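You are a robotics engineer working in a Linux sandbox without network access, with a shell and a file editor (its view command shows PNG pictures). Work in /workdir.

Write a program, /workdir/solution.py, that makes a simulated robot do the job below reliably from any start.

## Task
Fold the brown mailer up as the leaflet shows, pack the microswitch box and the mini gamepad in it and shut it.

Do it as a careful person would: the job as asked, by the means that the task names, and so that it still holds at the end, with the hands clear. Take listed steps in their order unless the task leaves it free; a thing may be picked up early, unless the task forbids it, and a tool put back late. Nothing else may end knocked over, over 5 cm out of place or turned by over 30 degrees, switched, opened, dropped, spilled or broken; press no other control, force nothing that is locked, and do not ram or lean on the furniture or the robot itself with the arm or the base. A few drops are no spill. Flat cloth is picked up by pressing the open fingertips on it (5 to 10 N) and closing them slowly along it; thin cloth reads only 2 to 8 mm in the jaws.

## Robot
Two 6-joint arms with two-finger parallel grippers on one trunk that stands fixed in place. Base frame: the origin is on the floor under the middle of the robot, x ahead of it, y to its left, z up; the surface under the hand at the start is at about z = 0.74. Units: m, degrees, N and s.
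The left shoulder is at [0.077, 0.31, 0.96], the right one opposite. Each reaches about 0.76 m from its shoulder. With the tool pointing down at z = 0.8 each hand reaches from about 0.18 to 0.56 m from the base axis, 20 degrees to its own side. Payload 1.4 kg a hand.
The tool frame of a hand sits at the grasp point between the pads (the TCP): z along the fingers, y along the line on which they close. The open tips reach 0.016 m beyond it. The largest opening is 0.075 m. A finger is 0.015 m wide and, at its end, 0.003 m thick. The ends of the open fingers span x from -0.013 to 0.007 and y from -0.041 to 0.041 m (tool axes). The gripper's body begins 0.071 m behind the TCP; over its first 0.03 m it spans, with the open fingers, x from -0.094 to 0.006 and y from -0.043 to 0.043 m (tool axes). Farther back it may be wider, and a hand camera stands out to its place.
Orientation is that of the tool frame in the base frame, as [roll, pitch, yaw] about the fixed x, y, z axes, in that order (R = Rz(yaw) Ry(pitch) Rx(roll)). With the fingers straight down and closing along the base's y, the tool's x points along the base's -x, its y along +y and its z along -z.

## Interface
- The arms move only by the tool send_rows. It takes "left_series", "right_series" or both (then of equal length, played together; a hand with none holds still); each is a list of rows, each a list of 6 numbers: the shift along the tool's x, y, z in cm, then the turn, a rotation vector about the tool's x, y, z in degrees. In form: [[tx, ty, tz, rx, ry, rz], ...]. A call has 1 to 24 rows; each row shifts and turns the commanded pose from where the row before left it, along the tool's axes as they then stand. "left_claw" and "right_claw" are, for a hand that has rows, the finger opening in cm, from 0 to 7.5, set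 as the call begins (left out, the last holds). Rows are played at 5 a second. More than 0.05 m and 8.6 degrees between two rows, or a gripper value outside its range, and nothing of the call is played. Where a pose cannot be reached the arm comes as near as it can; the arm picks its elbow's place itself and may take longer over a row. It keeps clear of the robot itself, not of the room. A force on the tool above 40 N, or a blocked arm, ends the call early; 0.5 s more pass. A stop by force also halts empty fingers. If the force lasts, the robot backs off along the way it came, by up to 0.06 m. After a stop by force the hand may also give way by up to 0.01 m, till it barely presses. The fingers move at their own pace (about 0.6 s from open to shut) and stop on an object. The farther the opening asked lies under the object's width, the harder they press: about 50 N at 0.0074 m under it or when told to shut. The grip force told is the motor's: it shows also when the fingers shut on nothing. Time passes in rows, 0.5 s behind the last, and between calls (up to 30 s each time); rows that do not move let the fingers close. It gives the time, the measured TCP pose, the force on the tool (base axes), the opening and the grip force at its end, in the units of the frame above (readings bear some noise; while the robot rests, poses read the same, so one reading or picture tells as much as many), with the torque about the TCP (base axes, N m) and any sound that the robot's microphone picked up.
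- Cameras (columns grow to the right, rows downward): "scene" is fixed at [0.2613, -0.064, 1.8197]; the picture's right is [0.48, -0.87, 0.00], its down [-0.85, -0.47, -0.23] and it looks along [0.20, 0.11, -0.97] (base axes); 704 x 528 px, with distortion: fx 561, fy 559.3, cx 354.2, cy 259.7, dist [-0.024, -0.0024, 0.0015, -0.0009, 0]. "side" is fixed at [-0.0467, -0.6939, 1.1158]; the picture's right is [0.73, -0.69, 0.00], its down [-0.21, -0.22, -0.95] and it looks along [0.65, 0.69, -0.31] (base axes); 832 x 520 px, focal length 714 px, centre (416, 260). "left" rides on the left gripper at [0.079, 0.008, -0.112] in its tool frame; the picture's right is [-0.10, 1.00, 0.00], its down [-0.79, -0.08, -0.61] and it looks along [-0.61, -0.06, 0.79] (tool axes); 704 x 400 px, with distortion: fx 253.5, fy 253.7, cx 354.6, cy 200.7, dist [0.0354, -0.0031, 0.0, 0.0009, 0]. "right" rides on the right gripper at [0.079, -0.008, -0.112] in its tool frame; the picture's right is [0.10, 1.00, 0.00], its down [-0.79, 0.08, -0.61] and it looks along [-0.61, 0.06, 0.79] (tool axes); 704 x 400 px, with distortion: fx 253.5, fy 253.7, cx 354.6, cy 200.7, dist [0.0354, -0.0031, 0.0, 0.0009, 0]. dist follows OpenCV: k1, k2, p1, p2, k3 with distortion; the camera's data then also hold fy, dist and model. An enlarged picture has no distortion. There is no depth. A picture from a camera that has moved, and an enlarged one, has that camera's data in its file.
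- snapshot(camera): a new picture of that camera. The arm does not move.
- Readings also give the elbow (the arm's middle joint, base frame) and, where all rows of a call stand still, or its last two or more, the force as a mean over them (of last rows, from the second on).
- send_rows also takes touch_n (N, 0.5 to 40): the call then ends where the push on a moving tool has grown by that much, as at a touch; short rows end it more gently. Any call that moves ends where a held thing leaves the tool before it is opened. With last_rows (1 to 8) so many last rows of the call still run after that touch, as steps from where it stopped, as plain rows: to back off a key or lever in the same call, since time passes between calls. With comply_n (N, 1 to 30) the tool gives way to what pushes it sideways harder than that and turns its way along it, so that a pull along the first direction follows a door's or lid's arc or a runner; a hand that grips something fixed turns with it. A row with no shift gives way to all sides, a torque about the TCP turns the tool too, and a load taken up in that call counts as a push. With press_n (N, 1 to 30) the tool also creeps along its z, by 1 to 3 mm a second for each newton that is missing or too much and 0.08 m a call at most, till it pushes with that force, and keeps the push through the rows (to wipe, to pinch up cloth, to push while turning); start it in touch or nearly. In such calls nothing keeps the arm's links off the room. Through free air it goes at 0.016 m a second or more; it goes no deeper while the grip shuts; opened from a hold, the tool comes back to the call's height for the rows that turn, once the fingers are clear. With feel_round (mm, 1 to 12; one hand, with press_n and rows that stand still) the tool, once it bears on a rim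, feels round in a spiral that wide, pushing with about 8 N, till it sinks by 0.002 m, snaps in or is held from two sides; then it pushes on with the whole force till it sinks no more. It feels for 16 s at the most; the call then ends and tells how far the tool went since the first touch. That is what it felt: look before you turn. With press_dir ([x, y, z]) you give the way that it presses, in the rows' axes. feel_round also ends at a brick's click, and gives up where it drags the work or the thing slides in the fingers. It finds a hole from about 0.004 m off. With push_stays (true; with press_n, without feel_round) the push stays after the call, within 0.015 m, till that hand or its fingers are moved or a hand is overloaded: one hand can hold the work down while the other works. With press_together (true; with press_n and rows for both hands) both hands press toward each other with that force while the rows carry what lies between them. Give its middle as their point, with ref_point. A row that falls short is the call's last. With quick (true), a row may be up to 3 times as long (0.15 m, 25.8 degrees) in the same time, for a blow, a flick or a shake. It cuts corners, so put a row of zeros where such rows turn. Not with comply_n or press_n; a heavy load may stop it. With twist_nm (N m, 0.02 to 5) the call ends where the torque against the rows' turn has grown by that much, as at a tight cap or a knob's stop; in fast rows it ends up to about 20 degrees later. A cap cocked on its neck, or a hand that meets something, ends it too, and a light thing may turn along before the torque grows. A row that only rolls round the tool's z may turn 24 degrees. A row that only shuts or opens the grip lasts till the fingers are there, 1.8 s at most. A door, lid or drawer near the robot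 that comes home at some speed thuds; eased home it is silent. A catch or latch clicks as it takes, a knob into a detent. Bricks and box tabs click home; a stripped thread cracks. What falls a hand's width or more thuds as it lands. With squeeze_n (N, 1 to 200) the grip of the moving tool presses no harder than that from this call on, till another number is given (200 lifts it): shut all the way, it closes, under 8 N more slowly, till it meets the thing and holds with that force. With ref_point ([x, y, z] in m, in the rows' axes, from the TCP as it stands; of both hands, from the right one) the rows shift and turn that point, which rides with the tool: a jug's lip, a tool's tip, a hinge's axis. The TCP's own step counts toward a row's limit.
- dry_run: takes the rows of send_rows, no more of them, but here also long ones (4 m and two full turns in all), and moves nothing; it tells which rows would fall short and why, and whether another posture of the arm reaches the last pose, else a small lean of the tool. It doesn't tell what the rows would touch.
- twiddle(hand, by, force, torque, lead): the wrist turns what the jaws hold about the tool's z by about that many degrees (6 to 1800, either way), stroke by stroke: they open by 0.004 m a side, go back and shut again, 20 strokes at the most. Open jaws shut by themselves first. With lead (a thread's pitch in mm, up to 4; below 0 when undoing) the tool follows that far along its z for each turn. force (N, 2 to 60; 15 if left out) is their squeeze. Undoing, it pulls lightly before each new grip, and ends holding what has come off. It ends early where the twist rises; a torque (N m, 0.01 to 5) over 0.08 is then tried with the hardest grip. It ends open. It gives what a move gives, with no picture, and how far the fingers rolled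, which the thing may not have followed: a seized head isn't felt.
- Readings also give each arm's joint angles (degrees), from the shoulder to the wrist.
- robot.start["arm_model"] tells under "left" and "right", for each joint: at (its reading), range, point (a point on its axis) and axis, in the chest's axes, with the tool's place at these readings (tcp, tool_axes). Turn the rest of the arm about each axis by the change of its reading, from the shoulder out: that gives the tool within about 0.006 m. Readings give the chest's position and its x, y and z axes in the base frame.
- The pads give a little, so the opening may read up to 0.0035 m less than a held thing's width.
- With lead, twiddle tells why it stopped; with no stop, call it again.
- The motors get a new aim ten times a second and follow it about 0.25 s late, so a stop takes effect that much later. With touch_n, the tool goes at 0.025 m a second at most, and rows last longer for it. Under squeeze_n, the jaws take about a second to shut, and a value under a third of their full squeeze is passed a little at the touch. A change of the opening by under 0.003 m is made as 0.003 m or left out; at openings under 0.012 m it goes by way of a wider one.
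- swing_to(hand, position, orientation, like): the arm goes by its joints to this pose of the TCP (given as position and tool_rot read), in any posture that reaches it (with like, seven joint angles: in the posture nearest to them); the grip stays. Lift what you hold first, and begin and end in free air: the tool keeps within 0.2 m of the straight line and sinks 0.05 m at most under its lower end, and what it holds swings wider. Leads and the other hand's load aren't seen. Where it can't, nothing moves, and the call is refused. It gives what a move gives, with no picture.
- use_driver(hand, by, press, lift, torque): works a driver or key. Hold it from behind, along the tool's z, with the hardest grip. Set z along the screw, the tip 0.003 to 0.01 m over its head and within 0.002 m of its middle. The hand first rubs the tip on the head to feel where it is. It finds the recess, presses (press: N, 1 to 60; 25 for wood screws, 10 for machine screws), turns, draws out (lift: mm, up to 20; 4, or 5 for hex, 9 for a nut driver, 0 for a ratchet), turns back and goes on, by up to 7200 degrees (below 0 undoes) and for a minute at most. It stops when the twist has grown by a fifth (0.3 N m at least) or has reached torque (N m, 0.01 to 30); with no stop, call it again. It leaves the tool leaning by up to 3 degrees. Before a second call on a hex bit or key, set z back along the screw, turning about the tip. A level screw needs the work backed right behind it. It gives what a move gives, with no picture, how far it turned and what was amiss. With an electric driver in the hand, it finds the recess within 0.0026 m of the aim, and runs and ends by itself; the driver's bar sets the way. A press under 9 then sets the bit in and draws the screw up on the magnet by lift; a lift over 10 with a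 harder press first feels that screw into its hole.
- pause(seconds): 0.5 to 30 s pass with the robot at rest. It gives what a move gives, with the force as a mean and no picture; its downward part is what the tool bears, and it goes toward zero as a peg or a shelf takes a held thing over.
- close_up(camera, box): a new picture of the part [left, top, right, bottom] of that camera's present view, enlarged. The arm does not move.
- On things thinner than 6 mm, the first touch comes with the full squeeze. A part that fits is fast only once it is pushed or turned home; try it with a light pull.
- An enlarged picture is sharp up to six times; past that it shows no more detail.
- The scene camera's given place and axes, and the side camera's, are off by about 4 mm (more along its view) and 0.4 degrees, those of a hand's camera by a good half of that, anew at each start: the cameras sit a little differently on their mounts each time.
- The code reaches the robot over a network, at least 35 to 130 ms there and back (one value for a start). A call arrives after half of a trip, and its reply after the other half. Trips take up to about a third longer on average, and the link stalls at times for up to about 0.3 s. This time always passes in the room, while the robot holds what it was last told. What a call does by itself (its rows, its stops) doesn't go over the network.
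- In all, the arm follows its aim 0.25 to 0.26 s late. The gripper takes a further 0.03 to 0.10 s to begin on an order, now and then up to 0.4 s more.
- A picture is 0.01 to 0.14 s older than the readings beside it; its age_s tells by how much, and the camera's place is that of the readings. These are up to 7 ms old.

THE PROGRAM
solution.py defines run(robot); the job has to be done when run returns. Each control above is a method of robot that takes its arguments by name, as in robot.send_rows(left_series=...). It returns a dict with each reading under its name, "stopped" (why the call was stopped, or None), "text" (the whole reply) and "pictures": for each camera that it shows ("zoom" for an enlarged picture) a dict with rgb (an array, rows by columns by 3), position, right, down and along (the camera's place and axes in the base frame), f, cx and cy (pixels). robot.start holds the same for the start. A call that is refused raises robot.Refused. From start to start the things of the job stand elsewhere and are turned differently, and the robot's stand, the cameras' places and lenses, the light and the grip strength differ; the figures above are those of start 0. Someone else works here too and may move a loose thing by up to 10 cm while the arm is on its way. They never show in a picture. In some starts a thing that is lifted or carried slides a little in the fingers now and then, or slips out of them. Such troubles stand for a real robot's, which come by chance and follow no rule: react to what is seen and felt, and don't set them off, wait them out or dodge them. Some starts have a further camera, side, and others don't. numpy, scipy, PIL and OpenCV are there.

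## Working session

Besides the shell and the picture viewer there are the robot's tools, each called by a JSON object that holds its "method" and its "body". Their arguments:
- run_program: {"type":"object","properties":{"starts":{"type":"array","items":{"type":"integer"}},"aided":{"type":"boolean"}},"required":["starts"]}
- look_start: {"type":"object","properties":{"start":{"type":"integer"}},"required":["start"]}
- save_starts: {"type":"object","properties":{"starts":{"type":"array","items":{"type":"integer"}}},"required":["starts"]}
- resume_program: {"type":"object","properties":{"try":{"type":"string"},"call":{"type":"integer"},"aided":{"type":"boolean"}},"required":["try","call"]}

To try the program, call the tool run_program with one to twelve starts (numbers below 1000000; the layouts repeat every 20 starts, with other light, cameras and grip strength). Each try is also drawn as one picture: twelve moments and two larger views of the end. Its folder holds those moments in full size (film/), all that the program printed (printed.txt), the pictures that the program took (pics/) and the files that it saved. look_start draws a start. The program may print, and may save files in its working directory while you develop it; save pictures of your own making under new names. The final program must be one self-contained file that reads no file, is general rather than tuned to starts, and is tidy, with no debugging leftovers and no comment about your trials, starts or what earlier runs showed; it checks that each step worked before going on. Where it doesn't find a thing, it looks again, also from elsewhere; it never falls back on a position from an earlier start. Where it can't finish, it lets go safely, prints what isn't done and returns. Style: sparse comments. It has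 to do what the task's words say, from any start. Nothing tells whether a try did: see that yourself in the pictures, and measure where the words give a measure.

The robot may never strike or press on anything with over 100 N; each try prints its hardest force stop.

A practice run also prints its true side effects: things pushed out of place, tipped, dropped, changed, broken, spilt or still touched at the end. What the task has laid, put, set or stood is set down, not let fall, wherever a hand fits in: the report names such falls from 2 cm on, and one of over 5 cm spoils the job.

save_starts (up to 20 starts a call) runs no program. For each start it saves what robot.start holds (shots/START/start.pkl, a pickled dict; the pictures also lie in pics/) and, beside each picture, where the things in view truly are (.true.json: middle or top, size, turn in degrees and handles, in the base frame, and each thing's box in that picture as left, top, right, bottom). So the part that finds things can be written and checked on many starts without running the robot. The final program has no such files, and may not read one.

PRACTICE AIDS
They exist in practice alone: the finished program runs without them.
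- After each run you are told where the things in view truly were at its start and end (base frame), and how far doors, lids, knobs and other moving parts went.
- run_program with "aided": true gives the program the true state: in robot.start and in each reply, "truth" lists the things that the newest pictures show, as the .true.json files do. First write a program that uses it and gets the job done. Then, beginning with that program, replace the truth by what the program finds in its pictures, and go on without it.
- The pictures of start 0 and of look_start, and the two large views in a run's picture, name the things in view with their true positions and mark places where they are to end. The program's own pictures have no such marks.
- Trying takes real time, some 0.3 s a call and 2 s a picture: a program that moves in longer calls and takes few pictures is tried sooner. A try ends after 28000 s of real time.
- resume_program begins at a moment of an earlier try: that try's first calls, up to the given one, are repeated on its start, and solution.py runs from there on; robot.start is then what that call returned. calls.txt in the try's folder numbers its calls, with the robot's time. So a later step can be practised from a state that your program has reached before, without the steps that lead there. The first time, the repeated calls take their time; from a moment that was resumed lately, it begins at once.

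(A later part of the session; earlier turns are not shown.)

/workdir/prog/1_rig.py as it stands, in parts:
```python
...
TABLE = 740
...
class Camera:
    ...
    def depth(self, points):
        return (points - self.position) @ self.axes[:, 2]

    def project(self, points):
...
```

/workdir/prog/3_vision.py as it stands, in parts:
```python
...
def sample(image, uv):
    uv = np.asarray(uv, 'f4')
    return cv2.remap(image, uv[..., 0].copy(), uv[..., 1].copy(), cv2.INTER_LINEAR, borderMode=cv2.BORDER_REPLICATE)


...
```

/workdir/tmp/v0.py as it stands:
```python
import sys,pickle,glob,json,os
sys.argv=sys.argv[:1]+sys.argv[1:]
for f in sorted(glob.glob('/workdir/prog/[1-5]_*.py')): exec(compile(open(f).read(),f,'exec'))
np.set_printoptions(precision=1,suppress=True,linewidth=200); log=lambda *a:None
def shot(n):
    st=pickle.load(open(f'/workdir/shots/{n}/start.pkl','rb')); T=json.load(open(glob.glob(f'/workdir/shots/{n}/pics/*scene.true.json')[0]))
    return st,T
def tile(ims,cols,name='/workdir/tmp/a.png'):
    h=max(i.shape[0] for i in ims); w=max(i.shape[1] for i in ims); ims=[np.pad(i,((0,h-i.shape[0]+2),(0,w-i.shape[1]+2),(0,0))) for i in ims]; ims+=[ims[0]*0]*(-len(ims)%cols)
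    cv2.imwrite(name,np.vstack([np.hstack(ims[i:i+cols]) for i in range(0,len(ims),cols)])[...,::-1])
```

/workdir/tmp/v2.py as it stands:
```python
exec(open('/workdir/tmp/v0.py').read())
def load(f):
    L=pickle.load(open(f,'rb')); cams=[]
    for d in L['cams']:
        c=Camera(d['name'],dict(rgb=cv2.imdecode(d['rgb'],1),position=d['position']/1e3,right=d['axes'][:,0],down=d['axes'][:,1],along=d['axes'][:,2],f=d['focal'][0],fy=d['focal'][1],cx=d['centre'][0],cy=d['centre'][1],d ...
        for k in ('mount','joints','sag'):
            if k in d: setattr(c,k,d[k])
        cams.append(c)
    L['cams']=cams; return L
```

{"method": "run_program", "body": {"starts": [22,23,24,25,26,29,33,35], "aided": true}}

```text
start 22: the program ran to its end; ended at 19 s after 21 calls; force stops 0; side effects: none; picture: runs/082_start22/film.png
truly, at the start (base frame, m): brown mailer middle [0.248, -0.069, 0.741], turned -105.0 degrees; microswitch box middle [0.338, -0.325, 0.748], turned -64.0 degrees; brown mailer inside top [0.252, -0.07, 0.743], turned -105.0 degrees; mini gamepad middle [0.39, 0.297, 0.748], turned 163.0 degrees; brown mailer left wall top middle [0.287, 0.076, 0.741], turned to -0.0 degrees (shut 90.0, open 0.0); brown mailer left inner wall middle [0.296, 0.107, 0.741], turned to -0.0 degrees (shut 90.0, open 0.0); brown mailer right lid wing middle [0.377, -0.206, 0.741], turned to 0.0 degrees (shut 90.0, open 0.0); brown mailer right back ear middle [0.296, -0.194, 0.741], turned to 0.0 degrees (shut 90.0, open 0.0); brown mailer left outer wall middle [0.279, 0.045, 0.741], turned to -0.0 degrees (shut 90.0, open 0.0); brown mailer left back ear middle [0.353, 0.014, 0.741], turned to 0.0 degrees (shut 90.0, open 0.0); brown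 mailer lid middle [0.403, -0.111, 0.741], turned to -0.0 degrees (shut 90.0, open 0.0); brown mailer back wall middle [0.326, -0.091, 0.741], turned to -0.0 degrees (shut 90.0, open 0.0); brown mailer right outer wall middle [0.217, -0.183, 0.741], turned to -0.0 degrees (shut 90.0, open 0.0); brown mailer left front ear middle [0.199, 0.055, 0.741], turned to -0.0 degrees (shut 90.0, open 0.0); brown mailer right wall top middle [0.208, -0.215, 0.741], turned to -0.0 degrees (shut 90.0, open 0.0); brown mailer left lid wing middle [0.429, -0.016, 0.741], turned to 0.0 degrees (shut 90.0, open 0.0)
truly, at the end (base frame, m): brown mailer middle [0.248, -0.069, 0.741], turned -105.0 degrees; microswitch box middle [0.338, -0.325, 0.748], turned -64.0 degrees; brown mailer inside top [0.252, -0.07, 0.743], turned -105.0 degrees; mini gamepad middle [0.39, 0.297, 0.748], turned 163.0 degrees; brown mailer right inner wall middle [0.2, -0.246, 0.741], turned to -0.0 degrees (shut 90.0, open 0.0); brown mailer right back ear middle [0.296, -0.194, 0.741], turned to 0.0 degrees (shut 90.0, open 0.0); brown mailer right lid wing middle [0.377, -0.206, 0.741], turned to 0.0 degrees (shut 90.0, open 0.0); brown mailer right wall top middle [0.208, -0.215, 0.741], turned to -0.0 degrees (shut 90.0, open 0.0); brown mailer right outer wall middle [0.217, -0.183, 0.741], turned to -0.0 degrees (shut 90.0, open 0.0); yellow t-shirt middle [0.549, 0.467, 0.772], its own corners (two of the hem, then the upper outer ends) [[0.545, 0.546, 0.741], [0.553, 0.474, 0.741], [0.451, 0.418, 0.741], [0.626, 0.522, 0.741]], the middle of its top edge [0.527, 0.383, 0.745], 20% lying open; brown mailer left inner wall middle [0.296, 0.107, 0.741], turned to -0.0 degrees (shut 90.0, open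 0.0); brown mailer right front ear middle [0.143, -0.152, 0.741], turned to -0.0 degrees (shut 90.0, open 0.0); brown mailer lid middle [0.403, -0.111, 0.741], turned to -0.0 degrees (shut 90.0, open 0.0); brown mailer back wall middle [0.326, -0.091, 0.741], turned to -0.0 degrees (shut 90.0, open 0.0); brown mailer left wall top middle [0.287, 0.076, 0.741], turned to -0.0 degrees (shut 90.0, open 0.0); brown mailer tuck flap middle [0.476, -0.131, 0.741], turned to -0.0 degrees (shut 90.0, open 0.0)
truly, parts that move: brown mailer left wall top turns from 90 (shut) to 0 (open) degrees: -0 at the start, -0 to -0 on the way, -0 at the end; brown mailer left inner wall turns from 90 (shut) to 0 (open) degrees: -0 at the start, -0 to -0 on the way, -0 at the end; brown mailer right lid wing turns from 90 (shut) to 0 (open) degrees: 0 at the start, 0 to 0 on the way, 0 at the end; brown mailer right back ear turns from 90 (shut) to 0 (open) degrees: 0 at the start, 0 to 0 on the way, 0 at the end; brown mailer left outer wall turns from 90 (shut) to 0 (open) degrees: -0 at the start, -0 to -0 on the way, -0 at the end; brown mailer left back ear turns from 90 (shut) to 0 (open) degrees: 0 at the start, 0 to 0 on the way, 0 at the end; brown mailer lid turns from 90 (shut) to 0 (open) degrees: -0 at the start, -0 to -0 on the way, -0 at the end; brown mailer back wall turns from 90 (shut) to 0 (open) degrees: -0 at the start, -0 to -0 on the way, -0 at the end

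start 23: the program ran to its end; ended at 19 s after 21 calls; force stops 0; side effects: none; picture: runs/082_start23/film.png
truly, at the start (base frame, m): brown mailer middle [0.267, -0.097, 0.741], turned -65.0 degrees; microswitch box middle [0.301, -0.399, 0.748], turned -4.0 degrees; brown mailer inside top [0.271, -0.095, 0.743], turned -65.0 degrees; mini gamepad middle [0.382, 0.214, 0.748], turned 122.0 degrees; brown mailer right inner wall middle [0.343, -0.263, 0.741], turned to -0.0 degrees (shut 90.0, open 0.0); brown mailer right wall top middle [0.33, -0.234, 0.741], turned to -0.0 degrees (shut 90.0, open 0.0); brown mailer right outer wall middle [0.316, -0.204, 0.741], turned to -0.0 degrees (shut 90.0, open 0.0); brown mailer right back ear middle [0.384, -0.161, 0.741], turned to 0.0 degrees (shut 90.0, open 0.0); brown mailer right front ear middle [0.24, -0.228, 0.741], turned to -0.0 degrees (shut 90.0, open 0.0); brown mailer left back ear middle [0.295, 0.034, 0.741], turned to 0.0 degrees (shut 90.0, open 0.0); brown mailer left outer wall middle [0.218, 0.011, 0.741], turned to -0.0 degrees (shut 90.0, open 0.0); brown mailer left wall top middle [0.205, 0.04, 0.741], turned to -0.0 degrees (shut 90.0, open 0.0); brown mailer left inner wall middle [0.191, 0.07, 0.741], turned to -0.0 degrees (shut 90.0, open 0.0); brown mailer left lid wing middle [0.373, 0.059, 0.741], turned to 0.0 degrees (shut 90.0, open 0.0); brown mailer right lid wing middle [0.454, -0.12, 0.741], turned to 0.0 degrees (shut 90.0, open 0.0); brown mailer back wall middle [0.341, -0.063, 0.741], turned to -0.0 degrees (shut 90.0, open 0.0)
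truly, at the end (base frame, m): brown mailer middle [0.267, -0.097, 0.741], turned -65.0 degrees; microswitch box middle [0.301, -0.399, 0.748], turned -4.0 degrees; brown mailer inside top [0.271, -0.095, 0.743], turned -65.0 degrees; mini gamepad middle [0.382, 0.214, 0.748], turned 122.0 degrees; brown mailer right inner wall middle [0.343, -0.263, 0.741], turned to -0.0 degrees (shut 90.0, open 0.0); brown mailer right wall top middle [0.33, -0.234, 0.741], turned to -0.0 degrees (shut 90.0, open 0.0); brown mailer right front ear middle [0.24, -0.228, 0.741], turned to -0.0 degrees (shut 90.0, open 0.0); brown mailer right outer wall middle [0.316, -0.204, 0.741], turned to -0.0 degrees (shut 90.0, open 0.0); brown mailer right back ear middle [0.384, -0.161, 0.741], turned to 0.0 degrees (shut 90.0, open 0.0); yellow t-shirt middle [0.549, 0.417, 0.772], its own corners (two of the hem, then the upper outer ends) [[0.545, 0.496, 0.741], [0.553, 0.424, 0.741], [0.451, 0.368, 0.741], [0.626, 0.472, 0.741]], the middle of its top edge [0.527, 0.333, 0.745], 20% lying open; brown mailer front wall middle [0.194, -0.13, 0.741], turned to 0.0 degrees (shut 90.0, open 0.0); brown mailer right lid wing middle [0.454, -0.12, 0.741], turned to 0.0 degrees (shut 90.0, open 0.0); brown mailer back wall middle [0.341, -0.063, 0.741], turned to -0.0 degrees (shut 90.0, open 0.0); brown mailer left inner wall middle [0.191, 0.07, 0.741], turned to -0.0 degrees (shut 90.0, open 0.0); brown mailer left lid wing middle [0.373, 0.059, 0.741], turned to 0.0 degrees (shut 90.0, open 0.0); brown mailer left back ear middle [0.295, 0.034, 0.741], turned to 0.0 degrees (shut 90.0, open 0.0)
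truly, parts that move: brown mailer right inner wall turns from 90 (shut) to 0 (open) degrees: -0 at the start, -0 to -0 on the way, -0 at the end; brown mailer right wall top turns from 90 (shut) to 0 (open) degrees: -0 at the start, -0 to -0 on the way, -0 at the end; brown mailer right outer wall turns from 90 (shut) to 0 (open) degrees: -0 at the start, -0 to -0 on the way, -0 at the end; brown mailer right back ear turns from 90 (shut) to 0 (open) degrees: 0 at the start, 0 to 0 on the way, 0 at the end; brown mailer right front ear turns from 90 (shut) to 0 (open) degrees: -0 at the start, -0 to -0 on the way, -0 at the end; brown mailer left back ear turns from 90 (shut) to 0 (open) degrees: 0 at the start, 0 to 0 on the way, 0 at the end; brown mailer left outer wall turns from 90 (shut) to 0 (open) degrees: -0 at the start, -0 to -0 on the way, -0 at the end; brown mailer left wall top turns from 90 (shut) to 0 (open) degrees: -0 at the start, -0 to -0 on the way, -0 at the end

start 24: the program ran to its end; ended at 20 s after 21 calls; force stops 0; side effects: none; picture: runs/082_start24/film.png
truly, at the start (base frame, m): brown mailer middle [0.33, -0.089, 0.741], turned -63.0 degrees; microswitch box middle [0.398, -0.352, 0.748], turned 110.0 degrees; brown mailer inside top [0.333, -0.087, 0.743], turned -63.0 degrees; mini gamepad middle [0.413, 0.273, 0.748], turned 14.0 degrees; brown mailer right inner wall middle [0.414, -0.252, 0.741], turned to -0.0 degrees (shut 90.0, open 0.0); brown mailer right wall top middle [0.399, -0.223, 0.741], turned to -0.0 degrees (shut 90.0, open 0.0); brown mailer right front ear middle [0.308, -0.221, 0.741], turned to -0.0 degrees (shut 90.0, open 0.0); brown mailer right outer wall middle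 [0.384, -0.194, 0.741], turned to -0.0 degrees (shut 90.0, open 0.0); brown mailer left wall top middle [0.26, 0.045, 0.741], turned to -0.0 degrees (shut 90.0, open 0.0); brown mailer left outer wall middle [0.275, 0.015, 0.741], turned to -0.0 degrees (shut 90.0, open 0.0); brown mailer left inner wall middle [0.245, 0.073, 0.741], turned to -0.0 degrees (shut 90.0, open 0.0); brown mailer left back ear middle [0.351, 0.043, 0.741], turned to 0.0 degrees (shut 90.0, open 0.0); brown mailer left front ear middle [0.209, -0.031, 0.741], turned to -0.0 degrees (shut 90.0, open 0.0); brown mailer right back ear middle [0.45, -0.148, 0.741], turned to 0.0 degrees (shut 90.0, open 0.0); brown mailer front wall middle [0.258, -0.126, 0.741], turned to 0.0 degrees (shut 90.0, open 0.0); brown mailer left lid wing middle [0.427, 0.072, 0.741], turned to 0.0 degrees (shut 90.0, open 0.0)
truly, at the end (base frame, m): brown mailer middle [0.33, -0.089, 0.741], turned -63.0 degrees; microswitch box middle [0.398, -0.352, 0.748], turned 110.0 degrees; brown mailer inside top [0.333, -0.087, 0.743], turned -63.0 degrees; mini gamepad middle [0.413, 0.273, 0.748], turned 14.0 degrees; brown mailer right front ear middle [0.308, -0.221, 0.741], turned to -0.0 degrees (shut 90.0, open 0.0); brown mailer right inner wall middle [0.414, -0.252, 0.741], turned to -0.0 degrees (shut 90.0, open 0.0); brown mailer right wall top middle [0.399, -0.223, 0.741], turned to -0.0 degrees (shut 90.0, open 0.0); brown mailer right outer wall middle [0.384, -0.194, 0.741], turned to -0.0 degrees (shut 90.0, open 0.0); brown mailer front wall middle [0.258, -0.126, 0.741], turned to 0.0 degrees (shut 90.0, open 0.0); yellow t-shirt middle [0.549, 0.467, 0.772], its own corners (two of the hem, then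 the upper outer ends) [[0.545, 0.546, 0.741], [0.553, 0.474, 0.741], [0.451, 0.418, 0.741], [0.626, 0.522, 0.741]], the middle of its top edge [0.527, 0.383, 0.745], 20% lying open; brown mailer right back ear middle [0.45, -0.148, 0.741], turned to 0.0 degrees (shut 90.0, open 0.0); brown mailer left inner wall middle [0.245, 0.073, 0.741], turned to -0.0 degrees (shut 90.0, open 0.0); brown mailer left lid wing middle [0.427, 0.072, 0.741], turned to 0.0 degrees (shut 90.0, open 0.0); brown mailer left wall top middle [0.26, 0.045, 0.741], turned to -0.0 degrees (shut 90.0, open 0.0); brown mailer back wall middle [0.402, -0.052, 0.741], turned to -0.0 degrees (shut 90.0, open 0.0); brown mailer left back ear middle [0.351, 0.043, 0.741], turned to 0.0 degrees (shut 90.0, open 0.0)
truly, parts that move: brown mailer right inner wall turns from 90 (shut) to 0 (open) degrees: -0 at the start, -0 to -0 on the way, -0 at the end; brown mailer right wall top turns from 90 (shut) to 0 (open) degrees: -0 at the start, -0 to -0 on the way, -0 at the end; brown mailer right front ear turns from 90 (shut) to 0 (open) degrees: -0 at the start, -0 to -0 on the way, -0 at the end; brown mailer right outer wall turns from 90 (shut) to 0 (open) degrees: -0 at the start, -0 to -0 on the way, -0 at the end; brown mailer left wall top turns from 90 (shut) to 0 (open) degrees: -0 at the start, -0 to -0 on the way, -0 at the end; brown mailer left outer wall turns from 90 (shut) to 0 (open) degrees: -0 at the start, -0 to -0 on the way, -0 at the end; brown mailer left inner wall turns from 90 (shut) to 0 (open) degrees: -0 at the start, -0 to -0 on the way, -0 at the end; brown mailer left back ear turns from 90 (shut) to 0 (open) degrees: 0 at the start, 0 to 0 on the way, 0 at the end

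start 25: the program ran to its end; ended at 21 s after 21 calls; force stops 0; side effects: none; picture: runs/082_start25/film.png
truly, at the start (base frame, m): brown mailer middle [0.362, 0.068, 0.741], turned -77.0 degrees; microswitch box middle [0.41, -0.213, 0.748], turned -164.0 degrees; brown mailer inside top [0.366, 0.069, 0.743], turned -77.0 degrees; mini gamepad middle [0.527, 0.427, 0.748], turned 86.0 degrees; brown mailer right front ear middle [0.308, -0.054, 0.741], turned to -0.0 degrees (shut 90.0, open 0.0); brown mailer front wall middle [0.283, 0.051, 0.741], turned to 0.0 degrees (shut 90.0, open 0.0); brown mailer right outer wall middle [0.388, -0.047, 0.741], turned to -0.0 degrees (shut 90.0, open 0.0); brown mailer right wall top middle [0.395, -0.079, 0.741], turned to -0.0 degrees (shut 90.0, open 0.0); brown mailer right inner wall middle [0.402, -0.11, 0.741], turned to -0.0 degrees (shut 90.0, open 0.0); brown mailer right back ear middle [0.463, -0.019, 0.741], turned to 0.0 degrees (shut 90.0, open 0.0); brown mailer left front ear middle [0.261, 0.156, 0.741], turned to -0.0 degrees (shut 90.0, open 0.0); brown mailer back wall middle [0.441, 0.086, 0.741], turned to -0.0 degrees (shut 90.0, open 0.0); brown mailer left outer wall middle [0.336, 0.183, 0.741], turned to -0.0 degrees (shut 90.0, open 0.0); brown mailer left wall top middle [0.329, 0.215, 0.741], turned to -0.0 degrees (shut 90.0, open 0.0); brown mailer right lid wing middle [0.54, 0.007, 0.741], turned to 0.0 degrees (shut 90.0, open 0.0); brown mailer left back ear middle [0.416, 0.19, 0.741], turned to 0.0 degrees (shut 90.0, open 0.0)
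truly, at the end (base frame, m): brown mailer middle [0.362, 0.068, 0.741], turned -77.0 degrees; microswitch box middle [0.41, -0.213, 0.748], turned -164.0 degrees; brown mailer inside top [0.366, 0.069, 0.743], turned -77.0 degrees; mini gamepad middle [0.527, 0.427, 0.748], turned 86.0 degrees; brown mailer left inner wall middle [0.322, 0.247, 0.741], turned to -0.0 degrees (shut 90.0, open 0.0); brown mailer left wall top middle [0.329, 0.215, 0.741], turned to -0.0 degrees (shut 90.0, open 0.0); brown mailer left outer wall middle [0.336, 0.183, 0.741], turned to -0.0 degrees (shut 90.0, open 0.0); brown mailer left front ear middle [0.261, 0.156, 0.741], turned to -0.0 degrees (shut 90.0, open 0.0); brown mailer left back ear middle [0.416, 0.19, 0.741], turned to 0.0 degrees (shut 90.0, open 0.0); brown mailer left lid wing middle [0.497, 0.199, 0.741], turned to 0.0 degrees (shut 90.0, open 0.0); brown mailer right inner wall middle [0.402, -0.11, 0.741], turned to -0.0 degrees (shut 90.0, open 0.0); brown mailer right wall top middle [0.395, -0.079, 0.741], turned to -0.0 degrees (shut 90.0, open 0.0); brown mailer right front ear middle [0.308, -0.054, 0.741], turned to -0.0 degrees (shut 90.0, open 0.0); brown mailer front wall middle [0.283, 0.051, 0.741], turned to 0.0 degrees (shut 90.0, open 0.0); brown mailer back wall middle [0.441, 0.086, 0.741], turned to -0.0 degrees (shut 90.0, open 0.0); brown mailer right outer wall middle [0.388, -0.047, 0.741], turned to -0.0 degrees (shut 90.0, open 0.0)
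truly, parts that move: brown mailer right front ear turns from 90 (shut) to 0 (open) degrees: -0 at the start, -0 to -0 on the way, -0 at the end; brown mailer front wall turns from 90 (shut) to 0 (open) degrees: 0 at the start, 0 to 0 on the way, 0 at the end; brown mailer right outer wall turns from 90 (shut) to 0 (open) degrees: -0 at the start, -0 to -0 on the way, -0 at the end; brown mailer right wall top turns from 90 (shut) to 0 (open) degrees: -0 at the start, -0 to -0 on the way, -0 at the end; brown mailer right inner wall turns from 90 (shut) to 0 (open) degrees: -0 at the start, -0 to -0 on the way, -0 at the end; brown mailer right back ear turns from 90 (shut) to 0 (open) degrees: 0 at the start, 0 to 0 on the way, 0 at the end; brown mailer left front ear turns from 90 (shut) to 0 (open) degrees: -0 at the start, -0 to -0 on the way, -0 at the end; brown mailer back wall turns from 90 (shut) to 0 (open) degrees: -0 at the start, -0 to -0 on the way, -0 at the end

start 26: the program ran to its end; ended at 19 s after 21 calls; force stops 0; side effects: none; picture: runs/082_start26/film.png
truly, at the start (base frame, m): brown mailer middle [0.374, 0.067, 0.741], turned -66.0 degrees; microswitch box middle [0.353, -0.224, 0.748], turned -14.0 degrees; brown mailer inside top [0.377, 0.068, 0.743], turned -66.0 degrees; mini gamepad middle [0.468, 0.37, 0.748], turned -42.0 degrees; brown mailer right front ear middle [0.346, -0.064, 0.741], turned to -0.0 degrees (shut 90.0, open 0.0); brown mailer front wall middle [0.3, 0.033, 0.741], turned to 0.0 degrees (shut 90.0, open 0.0); brown mailer right outer wall middle [0.423, -0.041, 0.741], turned to -0.0 degrees (shut 90.0, open 0.0); brown mailer left inner wall middle [0.298, 0.233, 0.741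], turned to -0.0 degrees (shut 90.0, open 0.0); brown mailer left wall top middle [0.311, 0.204, 0.741], turned to -0.0 degrees (shut 90.0, open 0.0); brown mailer right wall top middle [0.436, -0.071, 0.741], turned to -0.0 degrees (shut 90.0, open 0.0); brown mailer left outer wall middle [0.325, 0.174, 0.741], turned to -0.0 degrees (shut 90.0, open 0.0); brown mailer left back ear middle [0.402, 0.197, 0.741], turned to 0.0 degrees (shut 90.0, open 0.0); brown mailer right inner wall middle [0.449, -0.1, 0.741], turned to -0.0 degrees (shut 90.0, open 0.0); brown mailer left front ear middle [0.257, 0.131, 0.741], turned to -0.0 degrees (shut 90.0, open 0.0); brown mailer right back ear middle [0.491, 0.002, 0.741], turned to 0.0 degrees (shut 90.0, open 0.0); brown mailer left lid wing middle [0.479, 0.223, 0.741], turned to 0.0 degrees (shut 90.0, open 0.0)
truly, at the end (base frame, m): brown mailer middle [0.374, 0.067, 0.741], turned -66.0 degrees; microswitch box middle [0.353, -0.224, 0.748], turned -14.0 degrees; brown mailer inside top [0.377, 0.068, 0.743], turned -66.0 degrees; mini gamepad middle [0.468, 0.37, 0.748], turned -42.0 degrees; brown mailer left inner wall middle [0.298, 0.233, 0.741], turned to -0.0 degrees (shut 90.0, open 0.0); brown mailer left wall top middle [0.311, 0.204, 0.741], turned to -0.0 degrees (shut 90.0, open 0.0); brown mailer left outer wall middle [0.325, 0.174, 0.741], turned to -0.0 degrees (shut 90.0, open 0.0); brown mailer left back ear middle [0.402, 0.197, 0.741], turned to 0.0 degrees (shut 90.0, open 0.0); brown mailer left lid wing middle [0.479, 0.223, 0.741], turned to 0.0 degrees (shut 90.0, open 0.0); brown mailer left front ear middle [0.257, 0.131, 0.741], turned to -0.0 degrees (shut 90.0, open 0.0); brown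 mailer right inner wall middle [0.449, -0.1, 0.741], turned to -0.0 degrees (shut 90.0, open 0.0); brown mailer right front ear middle [0.346, -0.064, 0.741], turned to -0.0 degrees (shut 90.0, open 0.0); brown mailer back wall middle [0.448, 0.1, 0.741], turned to -0.0 degrees (shut 90.0, open 0.0); brown mailer right wall top middle [0.436, -0.071, 0.741], turned to -0.0 degrees (shut 90.0, open 0.0); brown mailer lid middle [0.52, 0.133, 0.741], turned to -0.0 degrees (shut 90.0, open 0.0); brown mailer front wall middle [0.3, 0.033, 0.741], turned to 0.0 degrees (shut 90.0, open 0.0)
truly, parts that move: brown mailer right front ear turns from 90 (shut) to 0 (open) degrees: -0 at the start, -0 to -0 on the way, -0 at the end; brown mailer front wall turns from 90 (shut) to 0 (open) degrees: 0 at the start, 0 to 0 on the way, 0 at the end; brown mailer right outer wall turns from 90 (shut) to 0 (open) degrees: -0 at the start, -0 to -0 on the way, -0 at the end; brown mailer left inner wall turns from 90 (shut) to 0 (open) degrees: -0 at the start, -0 to -0 on the way, -0 at the end; brown mailer left wall top turns from 90 (shut) to 0 (open) degrees: -0 at the start, -0 to -0 on the way, -0 at the end; brown mailer right wall top turns from 90 (shut) to 0 (open) degrees: -0 at the start, -0 to -0 on the way, -0 at the end; brown mailer left outer wall turns from 90 (shut) to 0 (open) degrees: -0 at the start, -0 to -0 on the way, -0 at the end; brown mailer left back ear turns from 90 (shut) to 0 (open) degrees: 0 at the start, 0 to 0 on the way, 0 at the end

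start 29: the program ran to its end; ended at 19 s after 21 calls; force stops 0; side effects: none; picture: runs/082_start29/film.png
truly, at the start (base frame, m): brown mailer middle [0.337, -0.025, 0.741], turned -66.0 degrees; microswitch box middle [0.362, -0.394, 0.748], turned -87.0 degrees; brown mailer inside top [0.341, -0.024, 0.743], turned -66.0 degrees; mini gamepad middle [0.375, 0.24, 0.748], turned 143.0 degrees; brown mailer left outer wall middle [0.29, 0.083, 0.741], turned to -0.0 degrees (shut 90.0, open 0.0); brown mailer left front ear middle [0.221, 0.041, 0.741], turned to -0.0 degrees (shut 90.0, open 0.0); brown mailer right wall top middle [0.398, -0.163, 0.741], turned to -0.0 degrees (shut 90.0, open 0.0); brown mailer right front ear middle [0.307, -0.156, 0.741], turned to -0.0 degrees (shut 90.0, open 0.0); brown mailer right inner wall middle [0.411, -0.193, 0.741], turned to -0.0 degrees (shut 90.0, open 0.0); brown mailer right outer wall middle [0.385, -0.133, 0.741], turned to -0.0 degrees (shut 90.0, open 0.0); brown mailer left wall top middle [0.276, 0.113, 0.741], turned to -0.0 degrees (shut 90.0, open 0.0); brown mailer left inner wall middle [0.264, 0.142, 0.741], turned to -0.0 degrees (shut 90.0, open 0.0); brown mailer front wall middle [0.263, -0.058, 0.741], turned to 0.0 degrees (shut 90.0, open 0.0); brown mailer left back ear middle [0.367, 0.105, 0.741], turned to 0.0 degrees (shut 90.0, open 0.0); brown mailer right back ear middle [0.453, -0.092, 0.741], turned to 0.0 degrees (shut 90.0, open 0.0); brown mailer back wall middle [0.411, 0.007, 0.741], turned to -0.0 degrees (shut 90.0, open 0.0)
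truly, at the end (base frame, m): brown mailer middle [0.337, -0.025, 0.741], turned -66.0 degrees; microswitch box middle [0.362, -0.394, 0.748], turned -87.0 degrees; brown mailer inside top [0.341, -0.024, 0.743], turned -66.0 degrees; mini gamepad middle [0.375, 0.24, 0.748], turned 143.0 degrees; brown mailer right inner wall middle [0.411, -0.193, 0.741], turned to -0.0 degrees (shut 90.0, open 0.0); brown mailer right front ear middle [0.307, -0.156, 0.741], turned to -0.0 degrees (shut 90.0, open 0.0); brown mailer right wall top middle [0.398, -0.163, 0.741], turned to -0.0 degrees (shut 90.0, open 0.0); brown mailer left inner wall middle [0.264, 0.142, 0.741], turned to -0.0 degrees (shut 90.0, open 0.0); yellow t-shirt middle [0.549, 0.417, 0.772], its own corners (two of the hem, then the upper outer ends) [[0.545, 0.496, 0.741], [0.553, 0.424, 0.741], [0.451, 0.368, 0.741], [0.626, 0.472, 0.741]], the middle of its top edge [0.527, 0.333, 0.745], 20% lying open; brown mailer right outer wall middle [0.385, -0.133, 0.741], turned to -0.0 degrees (shut 90.0, open 0.0); brown mailer left wall top middle [0.276, 0.113, 0.741], turned to -0.0 degrees (shut 90.0, open 0.0); brown mailer left back ear middle [0.367, 0.105, 0.741], turned to 0.0 degrees (shut 90.0, open 0.0); brown mailer left lid wing middle [0.445, 0.129, 0.741], turned to 0.0 degrees (shut 90.0, open 0.0); brown mailer left outer wall middle [0.29, 0.083, 0.741], turned to -0.0 degrees (shut 90.0, open 0.0); brown mailer front wall middle [0.263, -0.058, 0.741], turned to 0.0 degrees (shut 90.0, open 0.0); brown mailer right back ear middle [0.453, -0.092, 0.741], turned to 0.0 degrees (shut 90.0, open 0.0)
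truly, parts that move: brown mailer left outer wall turns from 90 (shut) to 0 (open) degrees: -0 at the start, -0 to -0 on the way, -0 at the end; brown mailer left front ear turns from 90 (shut) to 0 (open) degrees: -0 at the start, -0 to -0 on the way, -0 at the end; brown mailer right wall top turns from 90 (shut) to 0 (open) degrees: -0 at the start, -0 to -0 on the way, -0 at the end; brown mailer right front ear turns from 90 (shut) to 0 (open) degrees: -0 at the start, -0 to -0 on the way, -0 at the end; brown mailer right inner wall turns from 90 (shut) to 0 (open) degrees: -0 at the start, -0 to -0 on the way, -0 at the end; brown mailer right outer wall turns from 90 (shut) to 0 (open) degrees: -0 at the start, -0 to -0 on the way, -0 at the end; brown mailer left wall top turns from 90 (shut) to 0 (open) degrees: -0 at the start, -0 to -0 on the way, -0 at the end; brown mailer left inner wall turns from 90 (shut) to 0 (open) degrees: -0 at the start, -0 to -0 on the way, -0 at the end

start 33: the program ran to its end; ended at 20 s after 21 calls; force stops 0; side effects: none; picture: runs/082_start33/film.png
truly, at the start (base frame, m): brown mailer middle [0.323, -0.058, 0.741], turned -99.0 degrees; microswitch box middle [0.333, -0.394, 0.748], turned 117.0 degrees; brown mailer inside top [0.327, -0.058, 0.743], turned -99.0 degrees; mini gamepad middle [0.415, 0.263, 0.748], turned -42.0 degrees; brown mailer left wall top middle [0.347, 0.091, 0.741], turned to -0.0 degrees (shut 90.0, open 0.0); brown mailer left outer wall middle [0.342, 0.059, 0.741], turned to -0.0 degrees (shut 90.0, open 0.0); brown mailer left inner wall middle [0.352, 0.123, 0.741], turned to -0.0 degrees (shut 90.0, open 0.0); brown mailer left front ear middle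 [0.262, 0.061, 0.741], turned to -0.0 degrees (shut 90.0, open 0.0); brown mailer left back ear middle [0.419, 0.036, 0.741], turned to 0.0 degrees (shut 90.0, open 0.0); brown mailer front wall middle [0.243, -0.045, 0.741], turned to 0.0 degrees (shut 90.0, open 0.0); brown mailer right outer wall middle [0.304, -0.174, 0.741], turned to -0.0 degrees (shut 90.0, open 0.0); brown mailer back wall middle [0.403, -0.071, 0.741], turned to -0.0 degrees (shut 90.0, open 0.0); brown mailer right wall top middle [0.299, -0.206, 0.741], turned to -0.0 degrees (shut 90.0, open 0.0); brown mailer right inner wall middle [0.294, -0.238, 0.741], turned to -0.0 degrees (shut 90.0, open 0.0); brown mailer right front ear middle [0.227, -0.151, 0.741], turned to -0.0 degrees (shut 90.0, open 0.0); brown mailer left lid wing middle [0.497, 0.014, 0.741], turned to 0.0 degrees (shut 90.0, open 0.0)
truly, at the end (base frame, m): brown mailer middle [0.323, -0.058, 0.741], turned -99.0 degrees; microswitch box middle [0.333, -0.394, 0.748], turned 117.0 degrees; brown mailer inside top [0.327, -0.058, 0.743], turned -99.0 degrees; mini gamepad middle [0.415, 0.263, 0.748], turned -42.0 degrees; brown mailer right inner wall middle [0.294, -0.238, 0.741], turned to -0.0 degrees (shut 90.0, open 0.0); brown mailer right wall top middle [0.299, -0.206, 0.741], turned to -0.0 degrees (shut 90.0, open 0.0); brown mailer right outer wall middle [0.304, -0.174, 0.741], turned to -0.0 degrees (shut 90.0, open 0.0); brown mailer right back ear middle [0.384, -0.176, 0.741], turned to 0.0 degrees (shut 90.0, open 0.0); brown mailer right front ear middle [0.227, -0.151, 0.741], turned to -0.0 degrees (shut 90.0, open 0.0); yellow t-shirt middle [0.549, 0.417, 0.772], its own corners (two of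 the hem, then the upper outer ends) [[0.545, 0.496, 0.741], [0.553, 0.424, 0.741], [0.451, 0.368, 0.741], [0.626, 0.472, 0.741]], the middle of its top edge [0.527, 0.333, 0.745], 20% lying open; brown mailer left inner wall middle [0.352, 0.123, 0.741], turned to -0.0 degrees (shut 90.0, open 0.0); brown mailer right lid wing middle [0.466, -0.18, 0.741], turned to 0.0 degrees (shut 90.0, open 0.0); brown mailer left wall top middle [0.347, 0.091, 0.741], turned to -0.0 degrees (shut 90.0, open 0.0); brown mailer left front ear middle [0.262, 0.061, 0.741], turned to -0.0 degrees (shut 90.0, open 0.0); brown mailer left outer wall middle [0.342, 0.059, 0.741], turned to -0.0 degrees (shut 90.0, open 0.0); brown mailer back wall middle [0.403, -0.071, 0.741], turned to -0.0 degrees (shut 90.0, open 0.0)
truly, parts that move: brown mailer left wall top turns from 90 (shut) to 0 (open) degrees: -0 at the start, -0 to -0 on the way, -0 at the end; brown mailer left outer wall turns from 90 (shut) to 0 (open) degrees: -0 at the start, -0 to -0 on the way, -0 at the end; brown mailer left inner wall turns from 90 (shut) to 0 (open) degrees: -0 at the start, -0 to -0 on the way, -0 at the end; brown mailer left front ear turns from 90 (shut) to 0 (open) degrees: -0 at the start, -0 to -0 on the way, -0 at the end; brown mailer left back ear turns from 90 (shut) to 0 (open) degrees: 0 at the start, 0 to 0 on the way, 0 at the end; brown mailer front wall turns from 90 (shut) to 0 (open) degrees: 0 at the start, 0 to 0 on the way, 0 at the end; brown mailer right outer wall turns from 90 (shut) to 0 (open) degrees: -0 at the start, -0 to -0 on the way, -0 at the end; brown mailer back wall turns from 90 (shut) to 0 (open) degrees: -0 at the start, -0 to -0 on the way, -0 at the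 end

start 35: the program ran to its end; ended at 20 s after 21 calls; force stops 0; side effects: none; picture: runs/082_start35/film.png
truly, at the start (base frame, m): brown mailer middle [0.322, -0.013, 0.741], turned -87.0 degrees; microswitch box middle [0.385, -0.27, 0.748], turned -152.0 degrees; brown mailer inside top [0.326, -0.013, 0.743], turned -87.0 degrees; mini gamepad middle [0.331, 0.37, 0.748], turned 127.0 degrees; brown mailer left inner wall middle [0.313, 0.17, 0.741], turned to -0.0 degrees (shut 90.0, open 0.0); brown mailer left wall top middle [0.315, 0.138, 0.741], turned to -0.0 degrees (shut 90.0, open 0.0); brown mailer left outer wall middle [0.316, 0.105, 0.741], turned to -0.0 degrees (shut 90.0, open 0.0); brown mailer left back ear middle [0.396, 0.099, 0.741], turned to 0.0 degrees (shut 90.0, open 0.0); brown mailer right outer wall middle [0.328, -0.131, 0.741], turned to -0.0 degrees (shut 90.0, open 0.0); brown mailer right wall top middle [0.33, -0.163, 0.741], turned to -0.0 degrees (shut 90.0, open 0.0); brown mailer right front ear middle [0.248, -0.124, 0.741], turned to -0.0 degrees (shut 90.0, open 0.0); brown mailer left front ear middle [0.237, 0.091, 0.741], turned to -0.0 degrees (shut 90.0, open 0.0); brown mailer left lid wing middle [0.478, 0.094, 0.741], turned to 0.0 degrees (shut 90.0, open 0.0); brown mailer right inner wall middle [0.331, -0.195, 0.741], turned to -0.0 degrees (shut 90.0, open 0.0); brown mailer right back ear middle [0.407, -0.116, 0.741], turned to 0.0 degrees (shut 90.0, open 0.0); brown mailer front wall middle [0.242, -0.017, 0.741], turned to 0.0 degrees (shut 90.0, open 0.0)
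truly, at the end (base frame, m): brown mailer middle [0.322, -0.013, 0.741], turned -87.0 degrees; microswitch box middle [0.385, -0.27, 0.748], turned -152.0 degrees; brown mailer inside top [0.326, -0.013, 0.743], turned -87.0 degrees; mini gamepad middle [0.331, 0.37, 0.748], turned 127.0 degrees; brown mailer right inner wall middle [0.331, -0.195, 0.741], turned to -0.0 degrees (shut 90.0, open 0.0); brown mailer left inner wall middle [0.313, 0.17, 0.741], turned to -0.0 degrees (shut 90.0, open 0.0); brown mailer right wall top middle [0.33, -0.163, 0.741], turned to -0.0 degrees (shut 90.0, open 0.0); brown mailer left wall top middle [0.315, 0.138, 0.741], turned to -0.0 degrees (shut 90.0, open 0.0); brown mailer right outer wall middle [0.328, -0.131, 0.741], turned to -0.0 degrees (shut 90.0, open 0.0); brown mailer left outer wall middle [0.316, 0.105, 0.741], turned to -0.0 degrees (shut 90.0, open 0.0); brown mailer right front ear middle [0.248, -0.124, 0.741], turned to -0.0 degrees (shut 90.0, open 0.0); yellow t-shirt middle [0.549, 0.517, 0.772], its own corners (two of the hem, then the upper outer ends) [[0.545, 0.596, 0.741], [0.553, 0.524, 0.741], [0.451, 0.468, 0.741], [0.626, 0.572, 0.741]], the middle of its top edge [0.527, 0.433, 0.745], 20% lying open; brown mailer left back ear middle [0.396, 0.099, 0.741], turned to 0.0 degrees (shut 90.0, open 0.0); brown mailer left front ear middle [0.237, 0.091, 0.741], turned to -0.0 degrees (shut 90.0, open 0.0); brown mailer right back ear middle [0.407, -0.116, 0.741], turned to 0.0 degrees (shut 90.0, open 0.0); brown mailer left lid wing middle [0.478, 0.094, 0.741], turned to 0.0 degrees (shut 90.0, open 0.0)
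truly, parts that move: brown mailer left inner wall turns from 90 (shut) to 0 (open) degrees: -0 at the start, -0 to -0 on the way, -0 at the end; brown mailer left wall top turns from 90 (shut) to 0 (open) degrees: -0 at the start, -0 to -0 on the way, -0 at the end; brown mailer left outer wall turns from 90 (shut) to 0 (open) degrees: -0 at the start, -0 to -0 on the way, -0 at the end; brown mailer left back ear turns from 90 (shut) to 0 (open) degrees: 0 at the start, 0 to 0 on the way, 0 at the end; brown mailer right outer wall turns from 90 (shut) to 0 (open) degrees: -0 at the start, -0 to -0 on the way, -0 at the end; brown mailer right wall top turns from 90 (shut) to 0 (open) degrees: -0 at the start, -0 to -0 on the way, -0 at the end; brown mailer right front ear turns from 90 (shut) to 0 (open) degrees: -0 at the start, -0 to -0 on the way, -0 at the end; brown mailer left front ear turns from 90 (shut) to 0 (open) degrees: -0 at the start, -0 to -0 on the way, -0 at the end
```

```bash
cd /workdir; grep -h -E 'calib|ERR|>>' runs/082*/log.txt | cut -c1-90; cat > tmp/v4.py <<'E'
exec(open('/workdir/tmp/v2.py').read())
CELL=2
GRID=np.stack(np.meshgrid(np.arange(80,720,CELL),np.arange(-600,600,CELL),[TABLE],indexing='ij'),-1)[:,:,0].astype(float)
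ims=[]
for f in sorted(glob.glob('/workdir/runs/082*/look_002.pkl'))[:8:2]:
    L=load(f); row=[]
    for c in L['cams']:
        uv=c.project(GRID); ok=(c.depth(GRID)>30)&(uv>0).all(-1)&(uv<c.size-1).all(-1)
        row.append((sample(c.rgb,uv)*ok[...,None])[::-1,::-1])
    ims+=row
tile([cv2.resize(i,None,fx=.8,fy=.8,interpolation=cv2.INTER_AREA) for i in ims],3)
E
python3 tmp/v4.py
```

```text
calib 10 11 [ 242.9  -70.3 -104.9] [0.9 0.7 0.8 0.7 0.7 1. ] [array([-0.4,  0.8, -0.3,  1.
calib 11 11 [261.2 -98.8 -66.6] [0.9 0.6 1.  0.5 1.2 0.8] [array([ 0.9,  0.5, -0.5, -0.1, 
calib 11 11 [324.7 -90.2 -62.7] [0.3 0.6 0.8 0.5 1.2 0.7] [array([ 0.2,  0.4,  0.4, -0. , 
calib 11 11 [363.9  67.4 -77.8] [0.7 1.1 0.7 0.4 1.2 0.4] [array([ 0.9,  0.1, -0.4, -0.8, 
calib 11 11 [374.5  60.2 -66.8] [0.7 0.6 1.  0.5 1.1 0.5] [array([ 0.7, -0.1, -0. , -1.8, 
calib 11 11 [337.3 -28.9 -67.1] [0.5 0.6 0.8 0.4 1.2 0.7] [array([ 0.7,  0.3, -0.1, -1.5, 
calib 11 11 [329.8 -56.9 -98.5] [0.6 0.6 0.6 0.5 1.  0.5] [array([-0.8,  0.2, -0.5,  0.3, 
calib 11 11 [322.1  -4.9 -85.8] [0.4 0.8 0.5 0.7 1.1 0.7] [array([-1.1,  0.6,  0.2,  1.8, Traceback (most recent call last):
  File "/workdir/tmp/v4.py", line 11, in <module>
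    tile([cv2.resize(i,None,fx=.8,fy=.8,interpolation=cv2.INTER_AREA) for i in ims],3)
    ~~~~^^^^^^^^^^^^^^^^^^^^^^^^^^^^^^^^^^^^^^^^^^^^^^^^^^^^^^^^^^^^^^^^^^^^^^^^^^^^^^
  File "<string>", line 9, in tile
ValueError: max() iterable argument is empty
```

View /workdir/tmp/a.png

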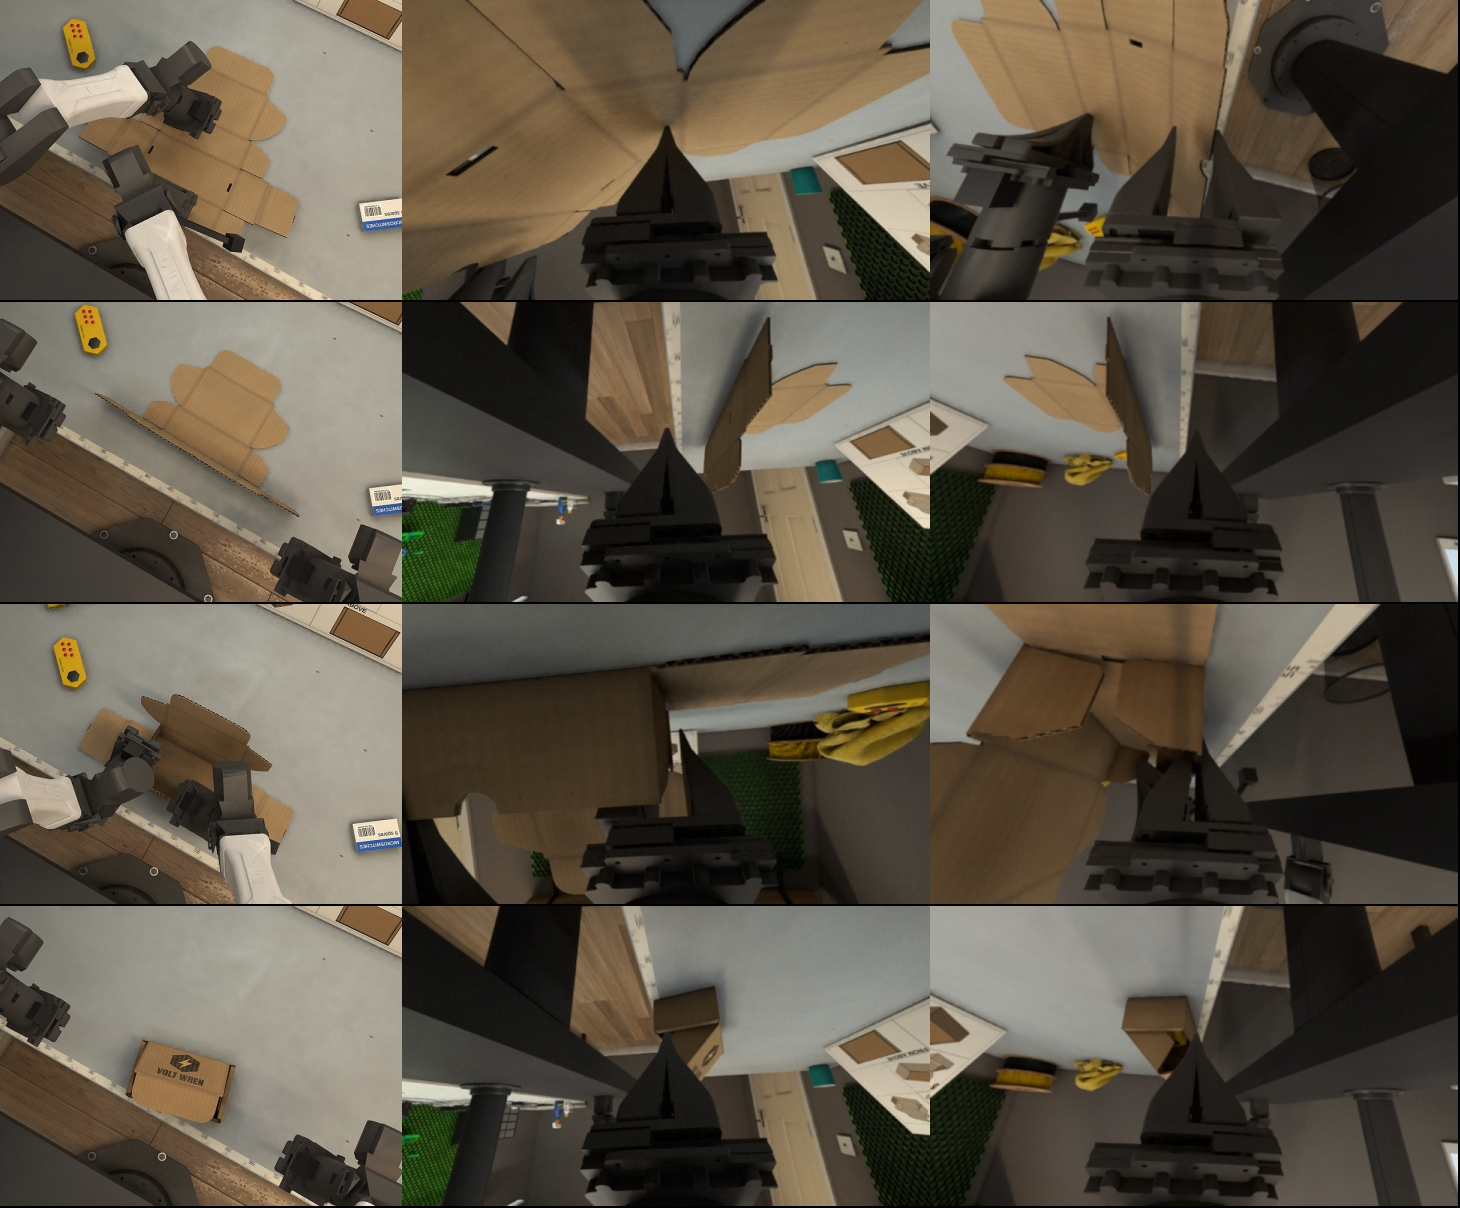

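```bash
cd /workdir; ls runs/082_start22; sed -i 's/look_002/look_004/' tmp/v4.py; python3 tmp/v4.py && echo ok
```

```text
calls.txt
ck_21.pkl
film
film.png
log.txt
look_004.pkl
look_020.pkl
pics
printed.txt
solution.py
ok
```

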